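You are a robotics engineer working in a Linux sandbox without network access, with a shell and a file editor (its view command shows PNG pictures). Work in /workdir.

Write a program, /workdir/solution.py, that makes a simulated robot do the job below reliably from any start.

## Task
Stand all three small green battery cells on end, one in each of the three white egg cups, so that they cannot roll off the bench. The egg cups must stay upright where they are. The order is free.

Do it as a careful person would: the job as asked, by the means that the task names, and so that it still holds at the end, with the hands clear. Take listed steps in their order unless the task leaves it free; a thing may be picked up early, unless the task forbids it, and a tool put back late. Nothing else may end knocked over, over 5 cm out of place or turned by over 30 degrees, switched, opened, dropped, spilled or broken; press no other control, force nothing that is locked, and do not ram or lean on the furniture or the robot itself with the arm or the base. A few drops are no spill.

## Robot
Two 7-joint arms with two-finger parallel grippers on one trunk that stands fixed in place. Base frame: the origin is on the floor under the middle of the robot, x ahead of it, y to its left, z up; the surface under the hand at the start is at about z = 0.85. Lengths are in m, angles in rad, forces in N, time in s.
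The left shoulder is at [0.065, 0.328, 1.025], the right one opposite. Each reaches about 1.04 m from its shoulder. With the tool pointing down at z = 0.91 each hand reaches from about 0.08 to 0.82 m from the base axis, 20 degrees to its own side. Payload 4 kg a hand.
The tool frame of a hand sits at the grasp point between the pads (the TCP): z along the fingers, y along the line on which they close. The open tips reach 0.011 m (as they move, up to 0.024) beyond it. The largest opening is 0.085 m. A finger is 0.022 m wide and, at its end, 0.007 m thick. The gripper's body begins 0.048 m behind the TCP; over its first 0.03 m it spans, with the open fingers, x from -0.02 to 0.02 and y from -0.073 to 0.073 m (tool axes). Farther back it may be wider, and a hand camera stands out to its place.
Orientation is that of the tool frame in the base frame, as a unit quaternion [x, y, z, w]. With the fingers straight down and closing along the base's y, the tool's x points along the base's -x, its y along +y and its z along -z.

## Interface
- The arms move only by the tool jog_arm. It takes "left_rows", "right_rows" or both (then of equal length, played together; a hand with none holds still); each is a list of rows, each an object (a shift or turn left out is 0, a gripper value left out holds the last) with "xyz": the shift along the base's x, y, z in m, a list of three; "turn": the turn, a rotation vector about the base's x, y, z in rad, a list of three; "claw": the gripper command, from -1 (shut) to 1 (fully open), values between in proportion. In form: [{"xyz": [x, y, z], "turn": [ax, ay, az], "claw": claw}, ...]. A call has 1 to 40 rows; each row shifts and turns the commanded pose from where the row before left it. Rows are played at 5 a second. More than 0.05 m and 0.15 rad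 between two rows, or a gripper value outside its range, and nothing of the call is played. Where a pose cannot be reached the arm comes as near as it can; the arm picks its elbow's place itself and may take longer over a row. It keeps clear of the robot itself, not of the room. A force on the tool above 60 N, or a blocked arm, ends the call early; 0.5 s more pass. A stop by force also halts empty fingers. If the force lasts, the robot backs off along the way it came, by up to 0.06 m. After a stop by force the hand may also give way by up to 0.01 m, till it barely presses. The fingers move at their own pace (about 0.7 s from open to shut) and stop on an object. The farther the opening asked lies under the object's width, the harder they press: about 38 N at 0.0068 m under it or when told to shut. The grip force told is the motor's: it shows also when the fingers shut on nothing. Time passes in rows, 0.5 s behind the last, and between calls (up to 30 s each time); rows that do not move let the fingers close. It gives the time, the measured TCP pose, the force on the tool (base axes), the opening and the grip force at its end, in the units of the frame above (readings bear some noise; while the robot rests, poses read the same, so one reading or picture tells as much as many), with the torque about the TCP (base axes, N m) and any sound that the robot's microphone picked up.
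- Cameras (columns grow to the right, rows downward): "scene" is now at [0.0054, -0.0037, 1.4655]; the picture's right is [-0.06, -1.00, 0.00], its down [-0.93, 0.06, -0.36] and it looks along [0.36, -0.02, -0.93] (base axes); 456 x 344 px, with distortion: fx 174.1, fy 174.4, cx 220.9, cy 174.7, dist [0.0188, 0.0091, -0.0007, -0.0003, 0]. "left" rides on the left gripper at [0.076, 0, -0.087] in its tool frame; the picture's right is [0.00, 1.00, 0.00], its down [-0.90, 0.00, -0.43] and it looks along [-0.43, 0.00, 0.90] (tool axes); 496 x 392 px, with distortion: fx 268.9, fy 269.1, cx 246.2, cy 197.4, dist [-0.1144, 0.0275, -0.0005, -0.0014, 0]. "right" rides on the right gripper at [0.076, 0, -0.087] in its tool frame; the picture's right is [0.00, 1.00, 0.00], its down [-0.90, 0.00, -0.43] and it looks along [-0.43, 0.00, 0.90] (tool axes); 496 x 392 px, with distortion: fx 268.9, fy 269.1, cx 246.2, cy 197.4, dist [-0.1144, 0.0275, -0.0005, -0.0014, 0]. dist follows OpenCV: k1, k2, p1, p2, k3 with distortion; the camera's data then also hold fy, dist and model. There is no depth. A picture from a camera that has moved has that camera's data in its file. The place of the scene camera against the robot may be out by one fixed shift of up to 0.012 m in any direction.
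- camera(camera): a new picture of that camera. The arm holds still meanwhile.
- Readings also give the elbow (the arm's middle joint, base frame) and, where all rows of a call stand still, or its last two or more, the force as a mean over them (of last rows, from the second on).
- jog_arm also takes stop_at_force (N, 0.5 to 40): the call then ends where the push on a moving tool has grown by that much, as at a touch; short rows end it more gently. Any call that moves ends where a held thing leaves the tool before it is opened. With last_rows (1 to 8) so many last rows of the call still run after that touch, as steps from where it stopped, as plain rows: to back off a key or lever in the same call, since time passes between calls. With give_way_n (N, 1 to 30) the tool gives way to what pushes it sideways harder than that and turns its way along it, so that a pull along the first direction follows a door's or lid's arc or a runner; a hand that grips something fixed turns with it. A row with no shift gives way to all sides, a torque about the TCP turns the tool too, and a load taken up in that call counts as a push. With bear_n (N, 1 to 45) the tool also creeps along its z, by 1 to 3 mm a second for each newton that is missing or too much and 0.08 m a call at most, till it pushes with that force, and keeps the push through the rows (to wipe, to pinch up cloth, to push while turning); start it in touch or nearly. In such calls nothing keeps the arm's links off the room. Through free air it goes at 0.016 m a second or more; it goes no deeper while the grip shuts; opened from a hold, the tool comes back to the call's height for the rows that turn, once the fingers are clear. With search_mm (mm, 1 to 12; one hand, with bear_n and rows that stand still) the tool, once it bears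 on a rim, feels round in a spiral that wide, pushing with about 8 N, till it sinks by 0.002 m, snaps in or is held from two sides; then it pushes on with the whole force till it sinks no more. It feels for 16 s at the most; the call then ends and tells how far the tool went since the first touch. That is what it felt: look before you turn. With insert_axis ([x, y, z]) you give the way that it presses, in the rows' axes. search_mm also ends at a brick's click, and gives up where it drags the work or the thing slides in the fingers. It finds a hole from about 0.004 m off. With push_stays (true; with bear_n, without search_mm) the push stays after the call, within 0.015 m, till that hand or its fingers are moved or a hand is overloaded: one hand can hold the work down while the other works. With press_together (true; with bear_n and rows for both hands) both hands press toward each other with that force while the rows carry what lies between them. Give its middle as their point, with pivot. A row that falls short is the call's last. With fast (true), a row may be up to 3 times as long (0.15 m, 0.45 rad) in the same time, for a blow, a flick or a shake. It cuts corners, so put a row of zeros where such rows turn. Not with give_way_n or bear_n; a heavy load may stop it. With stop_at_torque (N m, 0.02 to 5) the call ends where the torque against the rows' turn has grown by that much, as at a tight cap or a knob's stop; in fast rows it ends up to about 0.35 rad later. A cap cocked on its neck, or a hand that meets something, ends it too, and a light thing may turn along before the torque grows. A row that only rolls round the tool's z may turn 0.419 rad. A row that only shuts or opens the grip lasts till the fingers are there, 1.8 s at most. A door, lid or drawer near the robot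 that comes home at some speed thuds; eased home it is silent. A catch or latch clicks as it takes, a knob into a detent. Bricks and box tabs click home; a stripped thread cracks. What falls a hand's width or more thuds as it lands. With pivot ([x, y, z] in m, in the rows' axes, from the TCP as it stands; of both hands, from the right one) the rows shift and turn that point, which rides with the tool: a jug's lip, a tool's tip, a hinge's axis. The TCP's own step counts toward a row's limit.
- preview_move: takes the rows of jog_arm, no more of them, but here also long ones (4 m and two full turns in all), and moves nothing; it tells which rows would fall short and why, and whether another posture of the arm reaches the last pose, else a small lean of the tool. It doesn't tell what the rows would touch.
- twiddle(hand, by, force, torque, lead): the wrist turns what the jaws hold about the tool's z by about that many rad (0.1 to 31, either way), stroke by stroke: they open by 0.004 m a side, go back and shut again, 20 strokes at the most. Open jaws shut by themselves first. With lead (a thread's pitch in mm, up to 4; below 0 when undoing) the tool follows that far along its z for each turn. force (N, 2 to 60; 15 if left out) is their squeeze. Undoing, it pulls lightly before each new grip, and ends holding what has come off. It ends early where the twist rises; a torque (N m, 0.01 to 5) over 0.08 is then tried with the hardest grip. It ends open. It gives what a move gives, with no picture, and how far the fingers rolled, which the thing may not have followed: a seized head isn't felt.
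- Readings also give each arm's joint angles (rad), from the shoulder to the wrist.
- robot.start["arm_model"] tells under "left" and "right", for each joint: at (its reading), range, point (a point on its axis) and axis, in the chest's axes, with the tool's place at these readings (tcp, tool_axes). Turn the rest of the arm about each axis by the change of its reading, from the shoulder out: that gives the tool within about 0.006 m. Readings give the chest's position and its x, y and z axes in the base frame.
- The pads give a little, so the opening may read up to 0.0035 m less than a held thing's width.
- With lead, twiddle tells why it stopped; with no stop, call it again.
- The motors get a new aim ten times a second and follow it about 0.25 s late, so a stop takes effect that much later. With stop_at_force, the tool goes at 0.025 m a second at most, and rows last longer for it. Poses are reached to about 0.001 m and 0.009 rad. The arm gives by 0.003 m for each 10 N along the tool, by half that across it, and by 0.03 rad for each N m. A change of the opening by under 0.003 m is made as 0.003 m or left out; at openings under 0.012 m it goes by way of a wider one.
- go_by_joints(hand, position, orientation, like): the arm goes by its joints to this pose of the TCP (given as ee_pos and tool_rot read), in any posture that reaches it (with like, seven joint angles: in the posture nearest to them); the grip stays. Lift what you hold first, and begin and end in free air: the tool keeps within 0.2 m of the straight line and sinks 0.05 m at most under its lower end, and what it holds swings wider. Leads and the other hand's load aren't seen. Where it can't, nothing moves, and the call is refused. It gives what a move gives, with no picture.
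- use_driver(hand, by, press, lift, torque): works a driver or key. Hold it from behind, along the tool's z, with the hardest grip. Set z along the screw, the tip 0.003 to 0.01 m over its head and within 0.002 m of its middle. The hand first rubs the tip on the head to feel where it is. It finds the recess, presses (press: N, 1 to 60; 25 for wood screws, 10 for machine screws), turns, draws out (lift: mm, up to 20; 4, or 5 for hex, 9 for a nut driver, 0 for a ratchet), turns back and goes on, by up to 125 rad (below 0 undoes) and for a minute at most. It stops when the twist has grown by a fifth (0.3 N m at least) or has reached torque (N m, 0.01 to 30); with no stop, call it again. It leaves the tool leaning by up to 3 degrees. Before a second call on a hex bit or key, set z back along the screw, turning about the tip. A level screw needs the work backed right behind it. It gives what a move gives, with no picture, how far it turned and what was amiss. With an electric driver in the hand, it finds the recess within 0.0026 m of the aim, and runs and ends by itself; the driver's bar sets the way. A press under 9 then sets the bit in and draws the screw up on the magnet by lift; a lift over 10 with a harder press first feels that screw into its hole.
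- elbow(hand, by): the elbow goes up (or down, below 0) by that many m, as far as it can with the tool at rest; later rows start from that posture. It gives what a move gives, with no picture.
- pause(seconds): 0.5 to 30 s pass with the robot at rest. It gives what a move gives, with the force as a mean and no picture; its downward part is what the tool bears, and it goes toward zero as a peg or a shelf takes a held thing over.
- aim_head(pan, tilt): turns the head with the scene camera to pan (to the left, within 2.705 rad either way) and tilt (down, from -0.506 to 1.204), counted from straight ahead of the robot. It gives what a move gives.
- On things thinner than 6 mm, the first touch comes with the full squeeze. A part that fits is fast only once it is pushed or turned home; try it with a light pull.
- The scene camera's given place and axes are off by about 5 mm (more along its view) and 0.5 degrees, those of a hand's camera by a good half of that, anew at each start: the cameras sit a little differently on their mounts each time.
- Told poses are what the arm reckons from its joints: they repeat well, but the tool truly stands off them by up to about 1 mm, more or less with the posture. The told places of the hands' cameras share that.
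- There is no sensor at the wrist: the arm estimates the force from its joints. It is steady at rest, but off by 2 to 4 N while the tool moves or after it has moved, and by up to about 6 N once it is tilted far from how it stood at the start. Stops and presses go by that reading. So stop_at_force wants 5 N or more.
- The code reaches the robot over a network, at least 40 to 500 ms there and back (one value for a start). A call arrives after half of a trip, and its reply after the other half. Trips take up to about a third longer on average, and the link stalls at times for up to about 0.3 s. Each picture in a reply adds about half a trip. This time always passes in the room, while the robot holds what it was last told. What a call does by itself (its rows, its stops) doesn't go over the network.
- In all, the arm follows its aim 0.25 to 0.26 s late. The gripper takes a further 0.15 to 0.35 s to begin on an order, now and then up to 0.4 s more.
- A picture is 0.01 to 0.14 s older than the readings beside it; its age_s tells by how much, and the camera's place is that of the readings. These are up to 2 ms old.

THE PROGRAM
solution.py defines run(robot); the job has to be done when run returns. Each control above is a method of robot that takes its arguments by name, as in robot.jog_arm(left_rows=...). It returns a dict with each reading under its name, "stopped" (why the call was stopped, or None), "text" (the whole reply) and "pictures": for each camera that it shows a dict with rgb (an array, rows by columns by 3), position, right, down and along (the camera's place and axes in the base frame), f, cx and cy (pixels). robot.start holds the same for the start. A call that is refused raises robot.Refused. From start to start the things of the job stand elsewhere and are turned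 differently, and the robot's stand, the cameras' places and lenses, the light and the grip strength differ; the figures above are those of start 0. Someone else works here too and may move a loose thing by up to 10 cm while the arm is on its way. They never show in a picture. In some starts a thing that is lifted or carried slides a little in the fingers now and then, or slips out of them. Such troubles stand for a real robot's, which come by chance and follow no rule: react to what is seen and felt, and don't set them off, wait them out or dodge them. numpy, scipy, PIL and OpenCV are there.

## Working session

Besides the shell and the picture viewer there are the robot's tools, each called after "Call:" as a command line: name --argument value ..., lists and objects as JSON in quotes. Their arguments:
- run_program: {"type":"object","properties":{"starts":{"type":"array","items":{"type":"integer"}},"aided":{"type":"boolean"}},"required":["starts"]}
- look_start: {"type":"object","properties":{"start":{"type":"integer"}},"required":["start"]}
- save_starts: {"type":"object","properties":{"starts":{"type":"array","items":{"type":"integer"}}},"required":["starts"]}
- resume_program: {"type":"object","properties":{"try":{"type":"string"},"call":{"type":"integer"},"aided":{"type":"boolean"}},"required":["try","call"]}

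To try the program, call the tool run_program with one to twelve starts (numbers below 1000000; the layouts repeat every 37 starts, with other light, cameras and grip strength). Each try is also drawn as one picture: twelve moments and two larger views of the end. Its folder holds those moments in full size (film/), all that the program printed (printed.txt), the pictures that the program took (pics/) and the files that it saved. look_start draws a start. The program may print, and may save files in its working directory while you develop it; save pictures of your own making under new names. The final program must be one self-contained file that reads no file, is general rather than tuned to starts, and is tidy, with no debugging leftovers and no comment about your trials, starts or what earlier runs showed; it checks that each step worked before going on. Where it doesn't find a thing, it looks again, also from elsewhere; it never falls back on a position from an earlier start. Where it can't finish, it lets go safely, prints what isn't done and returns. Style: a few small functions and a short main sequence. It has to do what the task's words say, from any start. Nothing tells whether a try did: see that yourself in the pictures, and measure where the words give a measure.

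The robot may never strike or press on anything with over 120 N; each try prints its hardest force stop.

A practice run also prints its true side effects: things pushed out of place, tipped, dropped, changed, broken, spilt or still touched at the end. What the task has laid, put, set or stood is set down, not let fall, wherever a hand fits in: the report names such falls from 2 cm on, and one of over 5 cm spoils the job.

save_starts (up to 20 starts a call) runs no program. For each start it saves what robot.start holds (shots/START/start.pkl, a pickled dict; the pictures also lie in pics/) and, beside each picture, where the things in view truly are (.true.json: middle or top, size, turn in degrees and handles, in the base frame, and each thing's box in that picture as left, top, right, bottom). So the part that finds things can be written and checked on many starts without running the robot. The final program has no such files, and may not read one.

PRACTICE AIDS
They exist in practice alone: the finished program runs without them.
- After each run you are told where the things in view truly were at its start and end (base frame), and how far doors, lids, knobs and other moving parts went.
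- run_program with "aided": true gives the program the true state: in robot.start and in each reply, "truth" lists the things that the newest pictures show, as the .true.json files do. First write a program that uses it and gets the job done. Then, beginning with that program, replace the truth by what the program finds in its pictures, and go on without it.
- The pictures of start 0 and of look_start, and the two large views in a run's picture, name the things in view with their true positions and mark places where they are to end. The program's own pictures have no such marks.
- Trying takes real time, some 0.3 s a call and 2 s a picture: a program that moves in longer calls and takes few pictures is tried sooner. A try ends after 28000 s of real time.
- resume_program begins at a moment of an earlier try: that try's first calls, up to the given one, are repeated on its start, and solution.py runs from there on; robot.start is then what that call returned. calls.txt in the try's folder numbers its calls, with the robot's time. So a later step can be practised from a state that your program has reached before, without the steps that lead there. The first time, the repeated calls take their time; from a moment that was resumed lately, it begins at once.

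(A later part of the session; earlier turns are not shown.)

Call:
run_program --starts '[1,2,5,7,12,15,17,23]' --aided true

```text
start 1: the program ran to its end; ended at 391 s after 211 calls; force stops 0; side effects: none; picture: runs/007_start1/film.png
truly, at the start (base frame, m): rechargeable cell middle [0.352, 0.185, 0.857], turned 124.0 degrees; egg cup top [0.421, 0.211, 0.872], turned 87.0 degrees; rechargeable cell middle [0.3, 0.07, 0.857], turned -90.0 degrees; egg cup top [0.344, 0.018, 0.872], turned 67.0 degrees; rechargeable cell middle [0.261, -0.023, 0.857], turned -144.0 degrees; egg cup top [0.364, -0.077, 0.872], turned -34.0 degrees; fruit dryer switch middle [0.481, 0.3, 1.132], turned to -0.0 degrees (shut 0.0, open 36.0); churn lid middle [0.547, 0.01, 1.006], turned to -0.0 degrees (shut 0.0, open 100.0); fruit dryer door middle [0.483, 0.397, 0.985], turned to 0.0 degrees (shut 0.0, open 120.0); churn beater middle [0.55, -0.004, 0.95], turned to -0.0 degrees (shut 0.0, open 360.0); egg cup middle [0.364, -0.077, 0.873], turned -34.0 degrees; churn crank middle [0.55, -0.091, 0.914], turned to -0.0 degrees (shut 0.0, open 360.0); egg cup middle [0.344, 0.018, 0.873], turned 67.0 degrees; fruit dryer upper tray middle [0.635, 0.4, 1.044], slid to 0.0 (shut 0.0, open 0.2); egg cup middle [0.421, 0.211, 0.873], turned 87.0 degrees; fruit dryer middle [0.64, 0.4, 1.005], turned -90.0 degrees
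truly, at the end (base frame, m): rechargeable cell middle [0.418, 0.214, 0.897], turned 119.0 degrees; egg cup top [0.421, 0.211, 0.872], turned 87.0 degrees; rechargeable cell middle [0.341, 0.019, 0.897], turned 60.0 degrees; egg cup top [0.344, 0.018, 0.872], turned 67.0 degrees; rechargeable cell middle [0.363, -0.076, 0.897], turned 75.0 degrees; egg cup top [0.364, -0.077, 0.872], turned -34.0 degrees; new-laid egg middle [0.363, -0.592, 0.891], turned -90.0 degrees; new-laid egg middle [0.363, -0.644, 0.891], turned -90.0 degrees; apple ring middle [0.31, 0.59, 0.854], turned -90.0 degrees; apple ring middle [0.31, 0.512, 0.854], turned -90.0 degrees; new-laid egg middle [0.417, -0.592, 0.891], turned -90.0 degrees; new-laid egg middle [0.363, -0.696, 0.891], turned -90.0 degrees; new-laid egg middle [0.417, -0.644, 0.891], turned -90.0 degrees; fruit dryer door middle [0.483, 0.397, 0.985], turned to 0.0 degrees (shut 0.0, open 120.0); apple ring middle [0.31, 0.434, 0.854], turned -90.0 degrees; nest egg tray middle [0.39, -0.67, 0.86], turned -90.0 degrees
truly, parts that move: fruit dryer switch turns from 0 (shut) to 36 (open) degrees: -0 at the start, -0 to -0 on the way, -0 at the end; churn lid turns from 0 (shut) to 100 (open) degrees: -0 at the start, -0 to -0 on the way, -0 at the end; fruit dryer door turns from 0 (shut) to 120 (open) degrees: 0 at the start, 0 to 0 on the way, 0 at the end; churn beater turns from 0 (shut) to 360 (open) degrees: -0 at the start, -0 to -0 on the way, -0 at the end; churn crank turns from 0 (shut) to 360 (open) degrees: -0 at the start, -0 to -0 on the way, -0 at the end; fruit dryer upper tray slides from 0 (shut) to 200 (open) mm: 0 at the start, 0 to 0 on the way, 0 at the end; stand mixer beater turns from 0 (shut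) to 180 (open) degrees: 0 at the start, 0 to 0 on the way, 0 at the end; stand mixer head turns from 0 (shut) to 50 (open) degrees: 0 at the start, 0 to 0 on the way, 0 at the end
Trying again: the fingers did not close on the cell
All cells stand in their cups.

start 2: the program ran to its end; ended at 183 s after 99 calls; force stops 0; side effects: cell is still touched; picture: runs/007_start2/film.png
truly, at the start (base frame, m): rechargeable cell middle [0.403, 0.256, 0.857], turned 145.0 degrees; egg cup top [0.287, 0.16, 0.872], turned -68.0 degrees; rechargeable cell middle [0.302, -0.016, 0.857], turned 14.0 degrees; egg cup top [0.391, -0.057, 0.872], turned -104.0 degrees; rechargeable cell middle [0.283, -0.138, 0.857], turned -76.0 degrees; egg cup top [0.328, -0.325, 0.872], turned -70.0 degrees; fruit dryer switch middle [0.481, 0.25, 1.132], turned to -0.0 degrees (shut 0.0, open 36.0); churn lid middle [0.547, -0.04, 1.006], turned to -0.0 degrees (shut 0.0, open 100.0); stand mixer head middle [0.621, -0.42, 1.136], turned to 0.0 degrees (shut 0.0, open 50.0); churn crank middle [0.55, -0.141, 0.914], turned to -0.0 degrees (shut 0.0, open 360.0); stand mixer beater middle [0.54, -0.42, 0.981], turned to 0.0 degrees (shut 0.0, open 180.0); churn beater middle [0.55, -0.054, 0.95], turned to -0.0 degrees (shut 0.0, open 360.0); mixer bowl middle [0.54, -0.438, 0.966], turned -90.0 degrees; rubber bung middle [0.3, -0.26, 0.865], turned -90.0 degrees; egg cup middle [0.287, 0.16, 0.873], turned -68.0 degrees; egg cup middle [0.328, -0.325, 0.873], turned -70.0 degrees
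truly, at the end (base frame, m): rechargeable cell middle [0.403, 0.256, 0.857], turned 145.0 degrees; egg cup top [0.287, 0.16, 0.872], turned -68.0 degrees; rechargeable cell middle [0.311, -0.153, 0.939], turned -91.0 degrees; egg cup top [0.391, -0.057, 0.872], turned -104.0 degrees; rechargeable cell middle [0.324, -0.325, 0.897], turned 60.0 degrees; egg cup top [0.328, -0.325, 0.872], turned -70.0 degrees; rubber bung middle [0.3, -0.26, 0.865], turned -90.0 degrees; egg cup middle [0.391, -0.057, 0.873], turned -104.0 degrees; egg cup middle [0.328, -0.325, 0.873], turned -70.0 degrees; new-laid egg middle [0.363, -0.642, 0.891], turned -90.0 degrees; churn crank middle [0.55, -0.141, 0.914], turned to -0.0 degrees (shut 0.0, open 360.0); churn lid middle [0.547, -0.04, 1.006], turned to -0.0 degrees (shut 0.0, open 100.0); new-laid egg middle [0.363, -0.694, 0.891], turned -90.0 degrees; new-laid egg middle [0.417, -0.642, 0.891], turned -90.0 degrees; butter churn middle [0.55, -0.04, 0.925], turned -90.0 degrees; new-laid egg middle [0.417, -0.694, 0.891], turned -90.0 degrees
truly, parts that move: fruit dryer switch turns from 0 (shut) to 36 (open) degrees: -0 at the start, -0 to -0 on the way, -0 at the end; churn lid turns from 0 (shut) to 100 (open) degrees: -0 at the start, -0 to -0 on the way, -0 at the end; stand mixer head turns from 0 (shut) to 50 (open) degrees: 0 at the start, 0 to 0 on the way, 0 at the end; churn crank turns from 0 (shut) to 360 (open) degrees: -0 at the start, -0 to -0 on the way, -0 at the end; stand mixer beater turns from 0 (shut) to 180 (open) degrees: 0 at the start, 0 to 0 on the way, 0 at the end; churn beater turns from 0 (shut) to 360 (open) degrees: -0 at the start, -0 to -0 on the way, -0 at the end; fruit dryer door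 turns from 0 (shut) to 120 (open) degrees: 0 at the start, 0 to 0 on the way, 0 at the end
CRASH

start 5: the program ran to its end; ended at 560 s after 286 calls; force stops 0; side effects: none; picture: runs/007_start5/film.png
truly, at the start (base frame, m): rechargeable cell middle [0.308, 0.362, 0.857], turned 176.0 degrees; egg cup top [0.387, 0.234, 0.872], turned 6.0 degrees; rechargeable cell middle [0.35, 0.02, 0.857], turned -90.0 degrees; egg cup top [0.439, -0.034, 0.872], turned -21.0 degrees; rechargeable cell middle [0.353, -0.168, 0.857], turned 82.0 degrees; egg cup top [0.312, -0.115, 0.872], turned -79.0 degrees; fruit dryer switch middle [0.531, 0.25, 1.132], turned to -0.0 degrees (shut 0.0, open 36.0); fruit dryer door middle [0.533, 0.347, 0.985], turned to 0.0 degrees (shut 0.0, open 120.0); fruit dryer upper tray middle [0.685, 0.35, 1.044], slid to 0.0 (shut 0.0, open 0.2); egg cup middle [0.387, 0.234, 0.873], turned 6.0 degrees; fruit dryer middle [0.69, 0.35, 1.005], turned -90.0 degrees; apple ring middle [0.36, 0.306, 0.854], turned -90.0 degrees; fruit dryer middle tray middle [0.685, 0.35, 0.974], slid to 0.0 (shut 0.0, open 0.2); apple ring middle [0.36, 0.384, 0.854], turned -90.0 degrees; churn lid middle [0.597, -0.04, 1.006], turned to -0.0 degrees (shut 0.0, open 100.0); fruit dryer lower tray middle [0.685, 0.35, 0.904], slid to 0.0 (shut 0.0, open 0.2)
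truly, at the end (base frame, m): rechargeable cell middle [0.383, 0.238, 0.897], turned 149.0 degrees; egg cup top [0.387, 0.234, 0.872], turned 6.0 degrees; rechargeable cell middle [0.437, -0.034, 0.897], turned 74.0 degrees; egg cup top [0.439, -0.034, 0.872], turned -20.0 degrees; rechargeable cell middle [0.307, -0.115, 0.897], turned 44.0 degrees; egg cup top [0.312, -0.115, 0.872], turned -79.0 degrees; apple ring middle [0.36, 0.54, 0.854], turned -90.0 degrees; new-laid egg middle [0.413, -0.642, 0.891], turned -90.0 degrees; apple ring middle [0.36, 0.462, 0.854], turned -90.0 degrees; freshly filled cherry jar middle [0.35, 0.75, 0.907], turned -90.0 degrees; apple ring middle [0.36, 0.384, 0.854], turned -90.0 degrees; fruit dryer door middle [0.533, 0.347, 0.985], turned to 0.0 degrees (shut 0.0, open 120.0); nest egg tray middle [0.44, -0.72, 0.86], turned -90.0 degrees; stand mixer beater middle [0.59, -0.42, 0.981], turned to 0.0 degrees (shut 0.0, open 180.0); mixer bowl middle [0.59, -0.438, 0.966], turned -90.0 degrees; apple ring middle [0.36, 0.306, 0.854], turned -90.0 degrees
truly, parts that move: fruit dryer switch turns from 0 (shut) to 36 (open) degrees: -0 at the start, -0 to -0 on the way, -0 at the end; fruit dryer door turns from 0 (shut) to 120 (open) degrees: 0 at the start, 0 to 0 on the way, 0 at the end; fruit dryer upper tray slides from 0 (shut) to 200 (open) mm: 0 at the start, 0 to 0 on the way, 0 at the end; fruit dryer middle tray slides from 0 (shut) to 200 (open) mm: 0 at the start, 0 to 0 on the way, 0 at the end; churn lid turns from 0 (shut) to 100 (open) degrees: -0 at the start, -0 to -0 on the way, -0 at the end; fruit dryer lower tray slides from 0 (shut) to 200 (open) mm: 0 at the start, 0 to 0 on the way, 0 at the end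; churn beater turns from 0 (shut) to 360 (open) degrees: -0 at the start, -0 to -0 on the way, -0 at the end; stand mixer beater turns from 0 (shut) to 180 (open) degrees: 0 at the start, 0 to 0 on the way, 0 at the end
Trying again: the fingers did not close on the cell
Trying again: the cell did not touch down at the height of its target
All cells stand in their cups.

start 7: the program ran to its end; ended at 337 s after 172 calls; force stops 0; side effects: none; picture: runs/007_start7/film.png
truly, at the start (base frame, m): rechargeable cell middle [0.389, 0.18, 0.857], turned 33.0 degrees; egg cup top [0.37, 0.1, 0.872], turned 47.0 degrees; rechargeable cell middle [0.354, -0.008, 0.857], turned 78.0 degrees; egg cup top [0.402, -0.06, 0.872], turned 167.0 degrees; rechargeable cell middle [0.414, -0.184, 0.857], turned -97.0 degrees; egg cup top [0.437, -0.27, 0.872], turned 96.0 degrees; fruit dryer switch middle [0.531, 0.25, 1.132], turned to -0.0 degrees (shut 0.0, open 36.0); egg cup middle [0.37, 0.1, 0.873], turned 47.0 degrees; churn lid middle [0.597, -0.04, 1.006], turned to -0.0 degrees (shut 0.0, open 100.0); fruit dryer door middle [0.533, 0.347, 0.985], turned to 0.0 degrees (shut 0.0, open 120.0); churn beater middle [0.6, -0.054, 0.95], turned to -0.0 degrees (shut 0.0, open 360.0); egg cup middle [0.402, -0.06, 0.873], turned 167.0 degrees; apple ring middle [0.36, 0.306, 0.854], turned -90.0 degrees; butter churn middle [0.6, -0.04, 0.925], turned -90.0 degrees; fruit dryer upper tray middle [0.685, 0.35, 1.044], slid to 0.0 (shut 0.0, open 0.2); rubber bung middle [0.35, -0.26, 0.865], turned -90.0 degrees
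truly, at the end (base frame, m): rechargeable cell middle [0.366, 0.102, 0.897], turned 148.0 degrees; egg cup top [0.37, 0.1, 0.872], turned 47.0 degrees; rechargeable cell middle [0.4, -0.06, 0.897], turned 76.0 degrees; egg cup top [0.402, -0.06, 0.872], turned 167.0 degrees; rechargeable cell middle [0.434, -0.268, 0.897], turned 75.0 degrees; egg cup top [0.437, -0.27, 0.872], turned 96.0 degrees; apple ring middle [0.36, 0.54, 0.854], turned -90.0 degrees; new-laid egg middle [0.413, -0.642, 0.891], turned -90.0 degrees; apple ring middle [0.36, 0.462, 0.854], turned -90.0 degrees; freshly filled cherry jar middle [0.35, 0.75, 0.907], turned -90.0 degrees; new-laid egg middle [0.413, -0.694, 0.891], turned -90.0 degrees; new-laid egg middle [0.467, -0.642, 0.891], turned -90.0 degrees; apple ring middle [0.36, 0.384, 0.854], turned -90.0 degrees; new-laid egg middle [0.413, -0.746, 0.891], turned -90.0 degrees; new-laid egg middle [0.467, -0.694, 0.891], turned -90.0 degrees; fruit dryer door middle [0.533, 0.347, 0.985], turned to 0.0 degrees (shut 0.0, open 120.0)
truly, parts that move: fruit dryer switch turns from 0 (shut) to 36 (open) degrees: -0 at the start, -0 to -0 on the way, -0 at the end; churn lid turns from 0 (shut) to 100 (open) degrees: -0 at the start, -0 to -0 on the way, -0 at the end; fruit dryer door turns from 0 (shut) to 120 (open) degrees: 0 at the start, 0 to 0 on the way, 0 at the end; churn beater turns from 0 (shut) to 360 (open) degrees: -0 at the start, -0 to -0 on the way, -0 at the end; fruit dryer upper tray slides from 0 (shut) to 200 (open) mm: 0 at the start, 0 to 0 on the way, 0 at the end; stand mixer beater turns from 0 (shut) to 180 (open) degrees: 0 at the start, 0 to 0 on the way, 0 at the end; churn crank turns from 0 (shut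) to 360 (open) degrees: -0 at the start, -0 to -0 on the way, -0 at the end
All cells stand in their cups.

start 12: the program ran to its end; ended at 462 s after 198 calls; force stops 0; side effects: none; picture: runs/007_start12/film.png
truly, at the start (base frame, m): rechargeable cell middle [0.314, 0.209, 0.857], turned -8.0 degrees; egg cup top [0.43, 0.231, 0.872], turned -50.0 degrees; rechargeable cell middle [0.407, 0.092, 0.857], turned -6.0 degrees; egg cup top [0.45, 0.03, 0.872], turned -90.0 degrees; rechargeable cell middle [0.338, -0.025, 0.857], turned -126.0 degrees; egg cup top [0.458, -0.095, 0.872], turned 41.0 degrees; fruit dryer door middle [0.533, 0.397, 0.985], turned to 0.0 degrees (shut 0.0, open 120.0); egg cup middle [0.458, -0.095, 0.873], turned 41.0 degrees; churn lid middle [0.597, 0.01, 1.006], turned to -0.0 degrees (shut 0.0, open 100.0); churn crank middle [0.6, -0.091, 0.914], turned to -0.0 degrees (shut 0.0, open 360.0); churn beater middle [0.6, -0.004, 0.95], turned to -0.0 degrees (shut 0.0, open 360.0); egg cup middle [0.45, 0.03, 0.873], turned -90.0 degrees; rubber bung middle [0.35, -0.21, 0.865], turned -90.0 degrees; egg cup middle [0.43, 0.231, 0.873], turned -50.0 degrees; apple ring middle [0.36, 0.356, 0.854], turned -90.0 degrees; fruit dryer upper tray middle [0.685, 0.4, 1.044], slid to 0.0 (shut 0.0, open 0.2)
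truly, at the end (base frame, m): rechargeable cell middle [0.426, 0.231, 0.897], turned 75.0 degrees; egg cup top [0.43, 0.231, 0.872], turned -50.0 degrees; rechargeable cell middle [0.445, 0.032, 0.897], turned 74.0 degrees; egg cup top [0.45, 0.03, 0.872], turned -90.0 degrees; rechargeable cell middle [0.458, -0.095, 0.897], turned 75.0 degrees; egg cup top [0.458, -0.095, 0.872], turned 41.0 degrees; new-laid egg middle [0.413, -0.592, 0.891], turned -90.0 degrees; apple ring middle [0.36, 0.512, 0.854], turned -90.0 degrees; apple ring middle [0.36, 0.59, 0.854], turned -90.0 degrees; new-laid egg middle [0.413, -0.644, 0.891], turned -90.0 degrees; new-laid egg middle [0.467, -0.592, 0.891], turned -90.0 degrees; apple ring middle [0.36, 0.434, 0.854], turned -90.0 degrees; new-laid egg middle [0.467, -0.644, 0.891], turned -90.0 degrees; fruit dryer door middle [0.533, 0.397, 0.985], turned to 0.0 degrees (shut 0.0, open 120.0); nest egg tray middle [0.44, -0.67, 0.86], turned -90.0 degrees; freshly filled cherry jar middle [0.35, 0.8, 0.907], turned -90.0 degrees
truly, parts that move: fruit dryer door turns from 0 (shut) to 120 (open) degrees: 0 at the start, 0 to 0 on the way, 0 at the end; churn lid turns from 0 (shut) to 100 (open) degrees: -0 at the start, -0 to -0 on the way, -0 at the end; churn crank turns from 0 (shut) to 360 (open) degrees: -0 at the start, -0 to -0 on the way, -0 at the end; churn beater turns from 0 (shut) to 360 (open) degrees: -0 at the start, -0 to -0 on the way, -0 at the end; fruit dryer upper tray slides from 0 (shut) to 200 (open) mm: 0 at the start, 0 to 0 on the way, 0 at the end; stand mixer beater turns from 0 (shut) to 180 (open) degrees: 0 at the start, 0 to 0 on the way, 0 at the end; stand mixer head turns from 0 (shut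) to 50 (open) degrees: 0 at the start, 0 to 0 on the way, 0 at the end; fruit dryer switch turns from 0 (shut) to 36 (open) degrees: -0 at the start, -0 to -0 on the way, -0 at the end
Trying again: the hand met something on its way down
All cells stand in their cups.

start 15: the program ran to its end; ended at 591 s after 325 calls; force stops 0; side effects: none; picture: runs/007_start15/film.png
truly, at the start (base frame, m): rechargeable cell middle [0.418, 0.271, 0.857], turned 75.0 degrees; egg cup top [0.305, 0.269, 0.872], turned -44.0 degrees; rechargeable cell middle [0.309, 0.055, 0.857], turned 122.0 degrees; egg cup top [0.417, 0.046, 0.872], turned -27.0 degrees; rechargeable cell middle [0.31, -0.101, 0.857], turned -21.0 degrees; egg cup top [0.389, -0.231, 0.872], turned -127.0 degrees; fruit dryer door middle [0.483, 0.397, 0.985], turned to 0.0 degrees (shut 0.0, open 120.0); fruit dryer upper tray middle [0.635, 0.4, 1.044], slid to 0.0 (shut 0.0, open 0.2); fruit dryer middle [0.64, 0.4, 1.005], turned -90.0 degrees; fruit dryer middle tray middle [0.635, 0.4, 0.974], slid to 0.0 (shut 0.0, open 0.2); egg cup middle [0.305, 0.269, 0.873], turned -44.0 degrees; apple ring middle [0.31, 0.356, 0.854], turned -90.0 degrees; churn lid middle [0.547, 0.01, 1.006], turned to -0.0 degrees (shut 0.0, open 100.0); fruit dryer lower tray middle [0.635, 0.4, 0.904], slid to 0.0 (shut 0.0, open 0.2); apple ring middle [0.31, 0.434, 0.854], turned -90.0 degrees; churn beater middle [0.55, -0.004, 0.95], turned to -0.0 degrees (shut 0.0, open 360.0)
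truly, at the end (base frame, m): rechargeable cell middle [0.307, 0.022, 0.857], turned -170.0 degrees; egg cup top [0.305, 0.269, 0.872], turned -44.0 degrees; rechargeable cell middle [0.412, 0.049, 0.897], turned 75.0 degrees; egg cup top [0.417, 0.046, 0.872], turned -27.0 degrees; rechargeable cell middle [0.39, -0.232, 0.897], turned 90.0 degrees; egg cup top [0.389, -0.231, 0.872], turned -127.0 degrees; new-laid egg middle [0.363, -0.592, 0.891], turned -90.0 degrees; new-laid egg middle [0.363, -0.644, 0.891], turned -90.0 degrees; new-laid egg middle [0.417, -0.592, 0.891], turned -90.0 degrees; apple ring middle [0.31, 0.59, 0.854], turned -90.0 degrees; apple ring middle [0.31, 0.512, 0.854], turned -90.0 degrees; new-laid egg middle [0.363, -0.696, 0.891], turned -90.0 degrees; new-laid egg middle [0.417, -0.644, 0.891], turned -90.0 degrees; fruit dryer door middle [0.483, 0.397, 0.985], turned to 0.0 degrees (shut 0.0, open 120.0); apple ring middle [0.31, 0.434, 0.854], turned -90.0 degrees; new-laid egg middle [0.417, -0.696, 0.891], turned -90.0 degrees
truly, parts that move: fruit dryer door turns from 0 (shut) to 120 (open) degrees: 0 at the start, 0 to 0 on the way, 0 at the end; fruit dryer upper tray slides from 0 (shut) to 200 (open) mm: 0 at the start, 0 to 0 on the way, 0 at the end; fruit dryer middle tray slides from 0 (shut) to 200 (open) mm: 0 at the start, 0 to 0 on the way, 0 at the end; churn lid turns from 0 (shut) to 100 (open) degrees: -0 at the start, -0 to -0 on the way, -0 at the end; fruit dryer lower tray slides from 0 (shut) to 200 (open) mm: 0 at the start, 0 to 0 on the way, 0 at the end; churn beater turns from 0 (shut) to 360 (open) degrees: -0 at the start, -0 to -0 on the way, -0 at the end; churn crank turns from 0 (shut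) to 360 (open) degrees: -0 at the start, -0 to -0 on the way, -0 at the end; stand mixer beater turns from 0 (shut) to 180 (open) degrees: 0 at the start, 0 to 0 on the way, 0 at the end
Trying again: the cell has slid in the fingers
Trying again: the cell has slid in the fingers
Trying again: the cell has slid in the fingers
Trying again: the cell has slid in the fingers
Not done: 1 of the cups hold no standing cell.

start 17: the program ran to its end; ended at 358 s after 181 calls; force stops 0; side effects: none; picture: runs/007_start17/film.png
truly, at the start (base frame, m): rechargeable cell middle [0.426, 0.186, 0.857], turned 13.0 degrees; egg cup top [0.407, 0.111, 0.872], turned -128.0 degrees; rechargeable cell middle [0.422, -0.041, 0.857], turned 117.0 degrees; egg cup top [0.358, 0.029, 0.872], turned 40.0 degrees; rechargeable cell middle [0.414, -0.092, 0.857], turned 127.0 degrees; egg cup top [0.47, -0.379, 0.872], turned 127.0 degrees; rubber bung middle [0.4, -0.26, 0.865], turned -90.0 degrees; egg cup middle [0.47, -0.379, 0.873], turned 127.0 degrees; churn lid middle [0.647, -0.04, 1.006], turned to -0.0 degrees (shut 0.0, open 100.0); egg cup middle [0.407, 0.111, 0.873], turned -128.0 degrees; churn crank middle [0.65, -0.141, 0.914], turned to -0.0 degrees (shut 0.0, open 360.0); egg cup middle [0.358, 0.029, 0.873], turned 40.0 degrees; churn beater middle [0.65, -0.054, 0.95], turned to -0.0 degrees (shut 0.0, open 360.0); stand mixer beater middle [0.64, -0.42, 0.981], turned to 0.0 degrees (shut 0.0, open 180.0); mixer bowl middle [0.64, -0.438, 0.966], turned -90.0 degrees; stand mixer head middle [0.721, -0.42, 1.136], turned to 0.0 degrees (shut 0.0, open 50.0)
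truly, at the end (base frame, m): rechargeable cell middle [0.426, 0.186, 0.857], turned 13.0 degrees; egg cup top [0.407, 0.111, 0.872], turned -128.0 degrees; rechargeable cell middle [0.422, -0.041, 0.857], turned 117.0 degrees; egg cup top [0.358, 0.029, 0.872], turned 40.0 degrees; rechargeable cell middle [0.395, -0.114, 0.857], turned -90.0 degrees; egg cup top [0.47, -0.379, 0.872], turned 127.0 degrees; apple ring middle [0.41, 0.54, 0.854], turned -90.0 degrees; new-laid egg middle [0.463, -0.642, 0.891], turned -90.0 degrees; apple ring middle [0.41, 0.462, 0.854], turned -90.0 degrees; freshly filled cherry jar middle [0.4, 0.75, 0.907], turned -90.0 degrees; new-laid egg middle [0.463, -0.694, 0.891], turned -90.0 degrees; apple ring middle [0.41, 0.384, 0.854], turned -90.0 degrees; new-laid egg middle [0.517, -0.642, 0.891], turned -90.0 degrees; new-laid egg middle [0.463, -0.746, 0.891], turned -90.0 degrees; new-laid egg middle [0.517, -0.694, 0.891], turned -90.0 degrees; egg cup middle [0.47, -0.379, 0.873], turned 127.0 degrees
truly, parts that move: churn lid turns from 0 (shut) to 100 (open) degrees: -0 at the start, -0 to -0 on the way, -0 at the end; churn crank turns from 0 (shut) to 360 (open) degrees: -0 at the start, -0 to -0 on the way, -0 at the end; churn beater turns from 0 (shut) to 360 (open) degrees: -0 at the start, -0 to -0 on the way, -0 at the end; stand mixer beater turns from 0 (shut) to 180 (open) degrees: 0 at the start, 0 to 0 on the way, 0 at the end; stand mixer head turns from 0 (shut) to 50 (open) degrees: 0 at the start, 0 to 0 on the way, 0 at the end; fruit dryer door turns from 0 (shut) to 120 (open) degrees: 0 at the start, 0 to 0 on the way, 0 at the end
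Trying again: the cell has slid in the fingers
Trying again: the cell has slid in the fingers
Trying again: the cell has slid in the fingers
Trying again: the cup is no longer where it was
Not done: 3 of the cups hold no standing cell.

start 23: the program ran to its end; ended at 162 s after 84 calls; force stops 0; side effects: cell is still touched; picture: runs/007_start23/film.png
truly, at the start (base frame, m): rechargeable cell middle [0.47, 0.256, 0.857], turned -27.0 degrees; egg cup top [0.395, 0.16, 0.872], turned -144.0 degrees; rechargeable cell middle [0.339, 0.035, 0.857], turned 1.0 degrees; egg cup top [0.45, -0.02, 0.872], turned -90.0 degrees; rechargeable cell middle [0.348, -0.14, 0.857], turned -59.0 degrees; egg cup top [0.344, -0.067, 0.872], turned 53.0 degrees; fruit dryer switch middle [0.531, 0.25, 1.132], turned to -0.0 degrees (shut 0.0, open 36.0); churn lid middle [0.597, -0.04, 1.006], turned to -0.0 degrees (shut 0.0, open 100.0); egg cup middle [0.344, -0.067, 0.873], turned 53.0 degrees; egg cup middle [0.395, 0.16, 0.873], turned -144.0 degrees; churn beater middle [0.6, -0.054, 0.95], turned to -0.0 degrees (shut 0.0, open 360.0); egg cup middle [0.45, -0.02, 0.873], turned -90.0 degrees; fruit dryer door middle [0.533, 0.347, 0.985], turned to 0.0 degrees (shut 0.0, open 120.0); rubber bung middle [0.35, -0.26, 0.865], turned -90.0 degrees; churn crank middle [0.6, -0.141, 0.914], turned to -0.0 degrees (shut 0.0, open 360.0); apple ring middle [0.36, 0.306, 0.854], turned -90.0 degrees
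truly, at the end (base frame, m): rechargeable cell middle [0.47, 0.256, 0.857], turned -27.0 degrees; egg cup top [0.395, 0.16, 0.872], turned -144.0 degrees; rechargeable cell middle [0.405, 0.104, 0.94], turned 3.0 degrees; egg cup top [0.45, -0.02, 0.872], turned -90.0 degrees; rechargeable cell middle [0.339, -0.067, 0.897], turned 17.0 degrees; egg cup top [0.344, -0.067, 0.872], turned 53.0 degrees; egg cup middle [0.395, 0.16, 0.873], turned -144.0 degrees; egg cup middle [0.45, -0.02, 0.873], turned -90.0 degrees; egg cup middle [0.344, -0.067, 0.873], turned 53.0 degrees; churn lid middle [0.597, -0.04, 1.006], turned to -0.0 degrees (shut 0.0, open 100.0); churn beater middle [0.6, -0.054, 0.95], turned to -0.0 degrees (shut 0.0, open 360.0); butter churn middle [0.6, -0.04, 0.925], turned -90.0 degrees; apple ring middle [0.36, 0.306, 0.854], turned -90.0 degrees; fruit dryer switch middle [0.531, 0.25, 1.132], turned to -0.0 degrees (shut 0.0, open 36.0); apple ring middle [0.36, 0.54, 0.854], turned -90.0 degrees; churn crank middle [0.6, -0.141, 0.914], turned to -0.0 degrees (shut 0.0, open 360.0)
truly, parts that move: fruit dryer switch turns from 0 (shut) to 36 (open) degrees: -0 at the start, -0 to -0 on the way, -0 at the end; churn lid turns from 0 (shut) to 100 (open) degrees: -0 at the start, -0 to -0 on the way, -0 at the end; churn beater turns from 0 (shut) to 360 (open) degrees: -0 at the start, -0 to -0 on the way, -0 at the end; fruit dryer door turns from 0 (shut) to 120 (open) degrees: 0 at the start, 0 to 0 on the way, 0 at the end; churn crank turns from 0 (shut) to 360 (open) degrees: -0 at the start, -0 to -0 on the way, -0 at the end; stand mixer beater turns from 0 (shut) to 180 (open) degrees: 0 at the start, 0 to 0 on the way, 0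 at the end; stand mixer head turns from 0 (shut) to 50 (open) degrees: 0 at the start, 0 to 0 on the way, 0 at the end
Trying again: the fingers did not close on the cell
CRASH
```

```bash
cd /workdir/runs; for s in 2 23; do echo == $s; cut -c1-220 007_start$s/dev.txt; done
```

```text
== 2
[16 28] survey cups [ 0.389 -0.058  0.327 -0.325  0.286  0.16 ] cells ['[0.405 0.257 0.857]@54/0', '[ 0.281 -0.138  0.857]@194/0', '[ 0.302 -0.017  0.857]@284/0'] front 0.228 back 0.415 mounts [ 3  2  1  2 -3 -5  0  1 -4
[17 28] preview left hand would fall short: row 27 (row 27: the arm would meet the other arm; short by 0.033 m and 0.0 rad; no clear posture reaches the last pose from here; it does with the tool turned by [-0.14, 0.035,
[19 28] plan left cost 0.5 UP open 0.024 cell [ 0.281 -0.138  0.857]@194/0 tilt 35 az 194 -> [ 0.327 -0.325  0.897]@0/90 az 149
[24 46] lower -0.8 mm
[25 48] pick_up [ 0.282 -0.138  0.857]@193/0 moved [ 0.721 -0.458] opening 0.0137
[26 48] sticks_out 0.5
[29 56] sticks_out 0.0
[29 56] aim_at_cup shift [ 0.747 -2.198  2.264] opening 0.0137
[31 61] stopped stopped in row 20 (left hand): the force on the tool changed by as much as was asked; the commanded pose now l
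[31 61] lower 1.4 mm
[48 92] survey cups [ 0.39  -0.059  0.286  0.16   0.326 -0.325] cells ['[ 0.324 -0.323  0.896]@62/71', '[0.405 0.257 0.857]@54/0', '[ 0.302 -0.018  0.857]@284/0'] front 0.228 back 0.415 mounts [ 3  3  0  2 -2 -5  1  0 -2
[61 92] plan right cost 10.3 move open 0.064 cell [ 0.302 -0.018  0.857]@284/0 tilt 30 az 194 -> [ 0.313 -0.15   0.857]@180/0 az 89
[66 122] lower -0.5 mm
[67 124] pick_up [ 0.302 -0.016  0.857]@284/0 moved [-0.242  2.142] opening 0.0500
[71 134] lower -0.5 mm
[88 161] survey cups [ 0.389 -0.058  0.286  0.16   0.326 -0.325] cells ['[ 0.315 -0.327  0.894]@150/63', '[0.405 0.257 0.857]@54/0', '[ 0.309 -0.154  0.857]@179/0'] front 0.228 back 0.415 mounts [ 3  3  0  2 -2 -6  1  1 
[90 161] plan left cost 0.5 UP open 0.024 cell [ 0.309 -0.154  0.857]@179/0 tilt 35 az 179 -> [0.286 0.16  0.897]@0/90 az 270
[95 180] lower -1.3 mm
[96 181] pick_up [ 0.309 -0.154  0.857]@179/0 moved [0.016 0.128] opening 0.0137
[97 181] sticks_out -0.5
[98 182] REFUSED jog_arm row 1 steps farther than a row can; nothing moved
[98 182] Traceback (most recent call last):
  File "solution.py", line 850, in run
    try: _run(_Spy(robot))
         ~~~~^^^^^^^^^^^^^
  File "solution.py", line 801, in run
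    carry_out(arm, job, scene.back)
    ~~~~~~~~~^^^^^^^^^^^^^^^^^^^^^^
  File "solution.py", line 769, in carry_out
    deliver(arm, job, cell, back)
    ~~~~~~~^^^^^^^^^^^^^^^^^^^^^^
  File "solution.py", line 740, in deliver
    arm.follow(arm.way_to(hover(job.place, job.target), back, riders))
    ~~~~~~~~~~^^^^^^^^^^^^^^^^^^^^^^^^^^^^^^^^^^^^^^^^^^^^^^^^^^^^^^^^
  File "solution.py", line 422, in follow
    stopped = play({self: poses})
  File "solution.py", line 459, in play
    reply = robot.jog_arm(**{arm.name + "_rows": as_rows([arm.aim] + parts[arm]) for arm in ways}, **options)
  File "solution.py", line 822, in f
    try: r=getattr(s._r,n)(**k)
           ~~~~~~~~~~~~~~~^^^^^
           ~~~~~~~~~~~~^^
Refused: row 1 steps farther than a row can; nothing moved

[98 182] end real 222
== 23
[16 29] survey cups [ 0.343 -0.068  0.45  -0.021  0.394  0.16 ] cells ['[0.47  0.257 0.857]@242/0', '[0.338 0.033 0.857]@270/0', '[ 0.346 -0.142  0.857]@211/0'] front 0.278 back 0.480 mounts [ 2  0 -6 -3  3 -3 -3  2 -4  
[18 29] plan right cost 0.6 UP open 0.024 cell [0.338 0.033 0.857]@270/0 tilt 35 az 270 -> [ 0.45  -0.021  0.897]@0/90 az 164
[23 43] lower 0.3 mm
[41 73] survey cups [ 0.343 -0.068  0.45  -0.021  0.394  0.161] cells ['[0.471 0.257 0.857]@243/0', '[ 0.346 -0.142  0.857]@211/0', '[0.41  0.101 0.857]@272/0'] front 0.280 back 0.481 mounts [ 1  0 -6 -3  1 -3 -2  2 -4  
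[43 73] plan left cost 0.0 UP open 0.024 cell [ 0.346 -0.142  0.857]@211/0 tilt 45 az 211 -> [ 0.343 -0.068  0.897]@0/90 az 104
[48 90] lower -0.7 mm
[49 92] pick_up [ 0.346 -0.141  0.857]@211/0 moved [-0.746  1.228] opening 0.0135
[50 92] sticks_out 1.0
[53 101] sticks_out -0.5
[53 101] aim_at_cup shift [-1.524  0.547  3.497] opening 0.0135
[55 107] stopped stopped in row 20 (left hand): the force on the tool changed by as much as was asked; the commanded pose now l
[55 107] lower 1.5 mm
[74 144] survey cups [ 0.45  -0.021  0.395  0.161  0.343 -0.068] cells ['[ 0.339 -0.068  0.897]@238/88', '[0.47  0.257 0.857]@243/0', '[0.41  0.101 0.857]@272/0'] front 0.278 back 0.481 mounts [  1   0  -6  -3   1  -3  -
[75 144] plan right cost 4.3 UP open 0.024 cell [0.41  0.101 0.857]@272/0 tilt 35 az 272 -> [ 0.45  -0.021  0.897]@0/90 az 164
[80 158] lower -1.1 mm
[81 160] pick_up [0.408 0.1   0.857]@272/0 moved [-1.392 -0.737] opening 0.0135
[82 160] sticks_out 1.5
[83 161] REFUSED jog_arm row 1 steps farther than a row can; nothing moved
[83 161] Traceback (most recent call last):
  File "solution.py", line 850, in run
    try: _run(_Spy(robot))
         ~~~~^^^^^^^^^^^^^
  File "solution.py", line 801, in run
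    carry_out(arm, job, scene.back)
    ~~~~~~~~~^^^^^^^^^^^^^^^^^^^^^^
  File "solution.py", line 769, in carry_out
    deliver(arm, job, cell, back)
    ~~~~~~~^^^^^^^^^^^^^^^^^^^^^^
  File "solution.py", line 740, in deliver
    arm.follow(arm.way_to(hover(job.place, job.target), back, riders))
    ~~~~~~~~~~^^^^^^^^^^^^^^^^^^^^^^^^^^^^^^^^^^^^^^^^^^^^^^^^^^^^^^^^
  File "solution.py", line 422, in follow
    stopped = play({self: poses})
  File "solution.py", line 459, in play
    reply = robot.jog_arm(**{arm.name + "_rows": as_rows([arm.aim] + parts[arm]) for arm in ways}, **options)
  File "solution.py", line 822, in f
    try: r=getattr(s._r,n)(**k)
           ~~~~~~~~~~~~~~~^^^^^
           ~~~~~~~~~~~~^^
Refused: row 1 steps farther than a row can; nothing moved

[83 161] end real 191
```

```bash
cd /workdir/runs; for s in 15 17; do echo == $s; cut -c1-200 007_start$s/dev.txt | sed 's/cups \[[^]]*\] //; s/mounts.*//'; done
```

```text
== 15
[18 32] survey cells ['[0.42  0.271 0.857]@344/0', '[0.311 0.055 0.857]@32/0', '[ 0.31  -0.103  0.857]@248/0'] front 0.230 back 0.430 
[19 32] preview left hand would fall short: row 28 (row 28: the arm would meet the other arm; short by 0.03 m and 0.0 rad; no clear posture reaches the last pose from here; it does with the tool turne
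[20 32] plan left cost 0.5 UP open 0.024 cell [ 0.31  -0.103  0.857]@248/0 tilt 35 az 248 -> [ 0.388 -0.23   0.897]@0/90 az 180
[25 52] lower -1.1 mm
[26 53] pick_up [ 0.312 -0.104  0.857]@248/0 moved [ 1.298 -0.746] opening 0.0137
[27 53] sticks_out 0.5
[30 61] sticks_out -0.5
[30 61] aim_at_cup shift [ 2.827 -0.865  1.055] opening 0.0137
[32 67] stopped stopped in row 20 (left hand): the force on the tool changed by as much as was asked; the commanded pose now l
[32 67] lower 2.7 mm
[51 98] survey cells ['[ 0.389 -0.23   0.897]@18/84', '[0.311 0.055 0.857]@32/0', '[0.421 0.27  0.857]@344/0'] front 0.230 back 0.431 
[67 98] plan left cost 8.2 move open 0.024 cell [0.311 0.055 0.857]@32/0 tilt 30 az 212 -> [0.315 0.03  0.857]@100/0 az 280
[72 134] lower -1.1 mm
[73 135] pick_up [0.311 0.055 0.857]@31/0 moved [-0.966 -0.595] opening 0.0137
[77 144] lower -1.1 mm
[96 177] survey cells ['[ 0.389 -0.23   0.897]@5/85', '[0.42  0.27  0.857]@345/0', '[0.315 0.033 0.857]@99/0'] front 0.230 back 0.431 
[109 177] plan left cost 7.4 move open 0.024 cell [0.315 0.033 0.857]@99/0 tilt 15 az 99 -> [0.335 0.09  0.857]@180/0 az 180
[114 207] lower -0.7 mm
[115 208] pick_up [0.314 0.032 0.857]@99/0 moved [-0.966 -0.723] opening 0.0137
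[119 218] lower -0.5 mm
[136 242] survey cells ['[ 0.389 -0.231  0.897]@27/86', '[0.42  0.271 0.857]@345/0', '[0.336 0.091 0.857]@180/0'] front 0.230 back 0.431 
[137 242] plan right cost 0.5 UP open 0.024 cell [0.336 0.091 0.857]@180/0 tilt 35 az 180 -> [0.417 0.047 0.897]@0/90 az 164
[142 258] lower -0.8 mm
[143 260] pick_up [0.336 0.089 0.857]@180/0 moved [-0.601 -2.069] opening 0.0137
[144 260] sticks_out 2.0
[147 266] sticks_out 0.5
[147 266] aim_at_cup shift [1.76  2.944 7.082] opening 0.0137
[149 271] stopped stopped in row 19 (right hand): the force on the tool changed by as much as was asked; the commanded pose now 
[149 271] lower 0.9 mm
[166 297] survey cells ['[ 0.389 -0.23   0.897]@56/87', '[0.412 0.049 0.897]@22/81', '[0.42  0.271 0.857]@345/0'] front 0.230 back 0.431 
[174 297] plan right cost 18.3 move open 0.024 cell [0.42  0.271 0.857]@345/0 tilt 30 az 165 -> [0.315 0.03  0.857]@100/0 az 280
[179 325] lower -0.8 mm
[180 327] pick_up [0.421 0.27  0.857]@344/0 moved [ 0.403 -0.168] opening 0.0137
[184 341] lower -0.2 mm
[201 366] survey cells ['[ 0.389 -0.23   0.897]@16/85', '[0.412 0.048 0.897]@17/83', '[0.314 0.029 0.857]@100/0'] front 0.230 back 0.431 
[202 366] plan left cost 0.5 UP open 0.024 cell [0.314 0.029 0.857]@100/0 tilt 35 az 100 -> [0.305 0.268 0.897]@0/90 az 255
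[207 381] stopped stopped in row 21 (left hand): the force on the tool changed by as much as was asked; the commanded pose now l
[207 381] lower -1.3 mm
[208 382] pick_up [0.314 0.028 0.857]@100/0 moved [ 0.486 -1.485] opening 0.0137
[209 382] sticks_out 0.0
[212 387] sticks_out -20.0
[215 396] lower 0.6 mm
[232 421] survey cells ['[ 0.389 -0.23   0.897]@7/86', '[0.413 0.048 0.897]@37/83', '[0.31  0.028 0.857]@99/0'] front 0.230 back 0.431 
[233 421] plan left cost 0.5 UP open 0.024 cell [0.31  0.028 0.857]@99/0 tilt 35 az 99 -> [0.305 0.269 0.897]@0/90 az 255
[238 437] lower -1.1 mm
[239 438] pick_up [0.31  0.027 0.857]@100/0 moved [-0.256 -0.971] opening 0.0137
[240 438] sticks_out 0.0
[243 444] sticks_out -13.5
[246 452] lower -0.1 mm
[263 479] survey cells ['[ 0.389 -0.231  0.897]@6/86', '[0.412 0.049 0.897]@49/85', '[0.309 0.028 0.857]@99/0'] front 0.230 back 0.431 
[264 479] plan left cost 0.5 UP open 0.024 cell [0.309 0.028 0.857]@99/0 tilt 35 az 99 -> [0.305 0.269 0.897]@0/90 az 255
[269 495] stopped stopped in row 21 (left hand): the force on the tool changed by as much as was asked; the commanded pose now l
[269 495] lower -1.0 mm
[270 497] pick_up [0.308 0.026 0.857]@100/0 moved [-0.456 -1.402] opening 0.0137
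[271 497] sticks_out 0.5
[274 501] sticks_out -15.0
[277 510] lower 0.0 mm
[294 535] survey cells ['[ 0.389 -0.231  0.897]@41/87', '[0.413 0.05  0.897]@18/84', '[0.308 0.027 0.857]@99/0'] front 0.230 back 0.431 
[295 535] plan left cost 0.5 UP open 0.024 cell [0.308 0.027 0.857]@99/0 tilt 35 az 99 -> [0.305 0.269 0.897]@0/90 az 255
[300 551] lower -1.0 mm
[301 552] pick_up [0.307 0.025 0.857]@100/0 moved [-0.672 -2.053] opening 0.0137
[302 552] sticks_out -0.5
[305 557] sticks_out -14.5
[308 566] lower -0.4 mm
[325 591] survey cells ['[ 0.389 -0.231  0.897]@85/88', '[0.413 0.048 0.897]@51/84', '[0.308 0.024 0.857]@100/0'] front 0.230 back 0.431 
[325 591] end real 725
== 17
[18 33] survey cells ['[ 0.415 -0.091  0.857]@36/0', '[ 0.423 -0.04   0.857]@27/0', '[0.427 0.185 0.857]@282/0'] front 0.326 back 0.479 
[28 33] plan right cost 10.3 move open 0.064 cell [ 0.415 -0.091  0.857]@36/0 tilt 30 az 126 -> [ 0.391 -0.12   0.857]@180/0 az 270
[33 58] lower 0.1 mm
[34 60] pick_up [ 0.414 -0.091  0.857]@35/0 moved [-0.96  -0.112] opening 0.0499
[38 72] lower -0.0 mm
[57 106] survey cells ['[ 0.389 -0.12   0.857]@180/0', '[ 0.423 -0.04   0.857]@26/0', '[0.426 0.185 0.857]@283/0'] front 0.326 back 0.479 
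[58 106] plan left cost 0.5 UP open 0.024 cell [ 0.389 -0.12   0.857]@180/0 tilt 35 az 180 -> [ 0.469 -0.38   0.897]@0/90 az 164
[63 120] lower -1.0 mm
[64 122] pick_up [ 0.389 -0.121  0.857]@180/0 moved [-0.331 -1.088] opening 0.0136
[65 122] sticks_out -1.0
[68 129] sticks_out -14.5
[71 141] lower -0.7 mm
[88 168] survey cells ['[ 0.424 -0.04   0.857]@27/0', '[ 0.39  -0.119  0.857]@180/0', '[0.427 0.185 0.857]@282/0'] front 0.326 back 0.479 
[89 168] plan left cost 0.5 UP open 0.024 cell [ 0.39  -0.119  0.857]@180/0 tilt 35 az 180 -> [ 0.468 -0.38   0.897]@0/90 az 164
[94 183] lower -0.8 mm
[95 185] pick_up [ 0.389 -0.12   0.857]@181/0 moved [-1.05  -1.591] opening 0.0136
[96 185] sticks_out 0.0
[99 192] sticks_out -20.0
[102 204] stopped stopped in row 21 (left hand): the force on the tool changed by as much as was asked; the commanded pose now l
[102 204] lower -0.7 mm
[119 232] survey cells ['[ 0.424 -0.04   0.857]@26/0', '[ 0.39  -0.118  0.857]@180/0', '[0.427 0.185 0.857]@283/0'] front 0.326 back 0.479 
[120 232] plan left cost 0.5 UP open 0.024 cell [ 0.39  -0.118  0.857]@180/0 tilt 35 az 180 -> [ 0.469 -0.38   0.897]@0/90 az 164
[125 247] lower -0.6 mm
[126 248] pick_up [ 0.39  -0.118  0.857]@180/0 moved [-0.611 -0.884] opening 0.0136
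[127 248] sticks_out -0.5
[130 255] sticks_out -16.5
[133 267] lower -0.5 mm
[150 295] survey cells ['[ 0.424 -0.04   0.857]@27/0', '[ 0.393 -0.116  0.857]@180/0', '[0.427 0.185 0.857]@283/0'] front 0.326 back 0.479 
[151 295] plan left cost 0.5 UP open 0.024 cell [ 0.393 -0.116  0.857]@180/0 tilt 35 az 180 -> [ 0.469 -0.38   0.897]@0/90 az 164
[156 311] stopped stopped in row 21 (left hand): the force on the tool changed by as much as was asked; the commanded pose now l
[156 311] lower -0.8 mm
[157 312] pick_up [ 0.392 -0.117  0.857]@179/0 moved [-1.07  -0.988] opening 0.0136
[158 312] sticks_out 0.5
[161 320] sticks_out 1.5
[164 329] stopped stopped in row 8 (left hand): the held thing left the tool; the commanded pose is now the measured one
[164 329] lower 44.7 mm
[181 358] survey cells ['[ 0.423 -0.04   0.857]@26/0', '[ 0.394 -0.114  0.857]@179/0', '[0.426 0.185 0.857]@282/0'] front 0.326 back 0.479 
[181 358] end real 418
```

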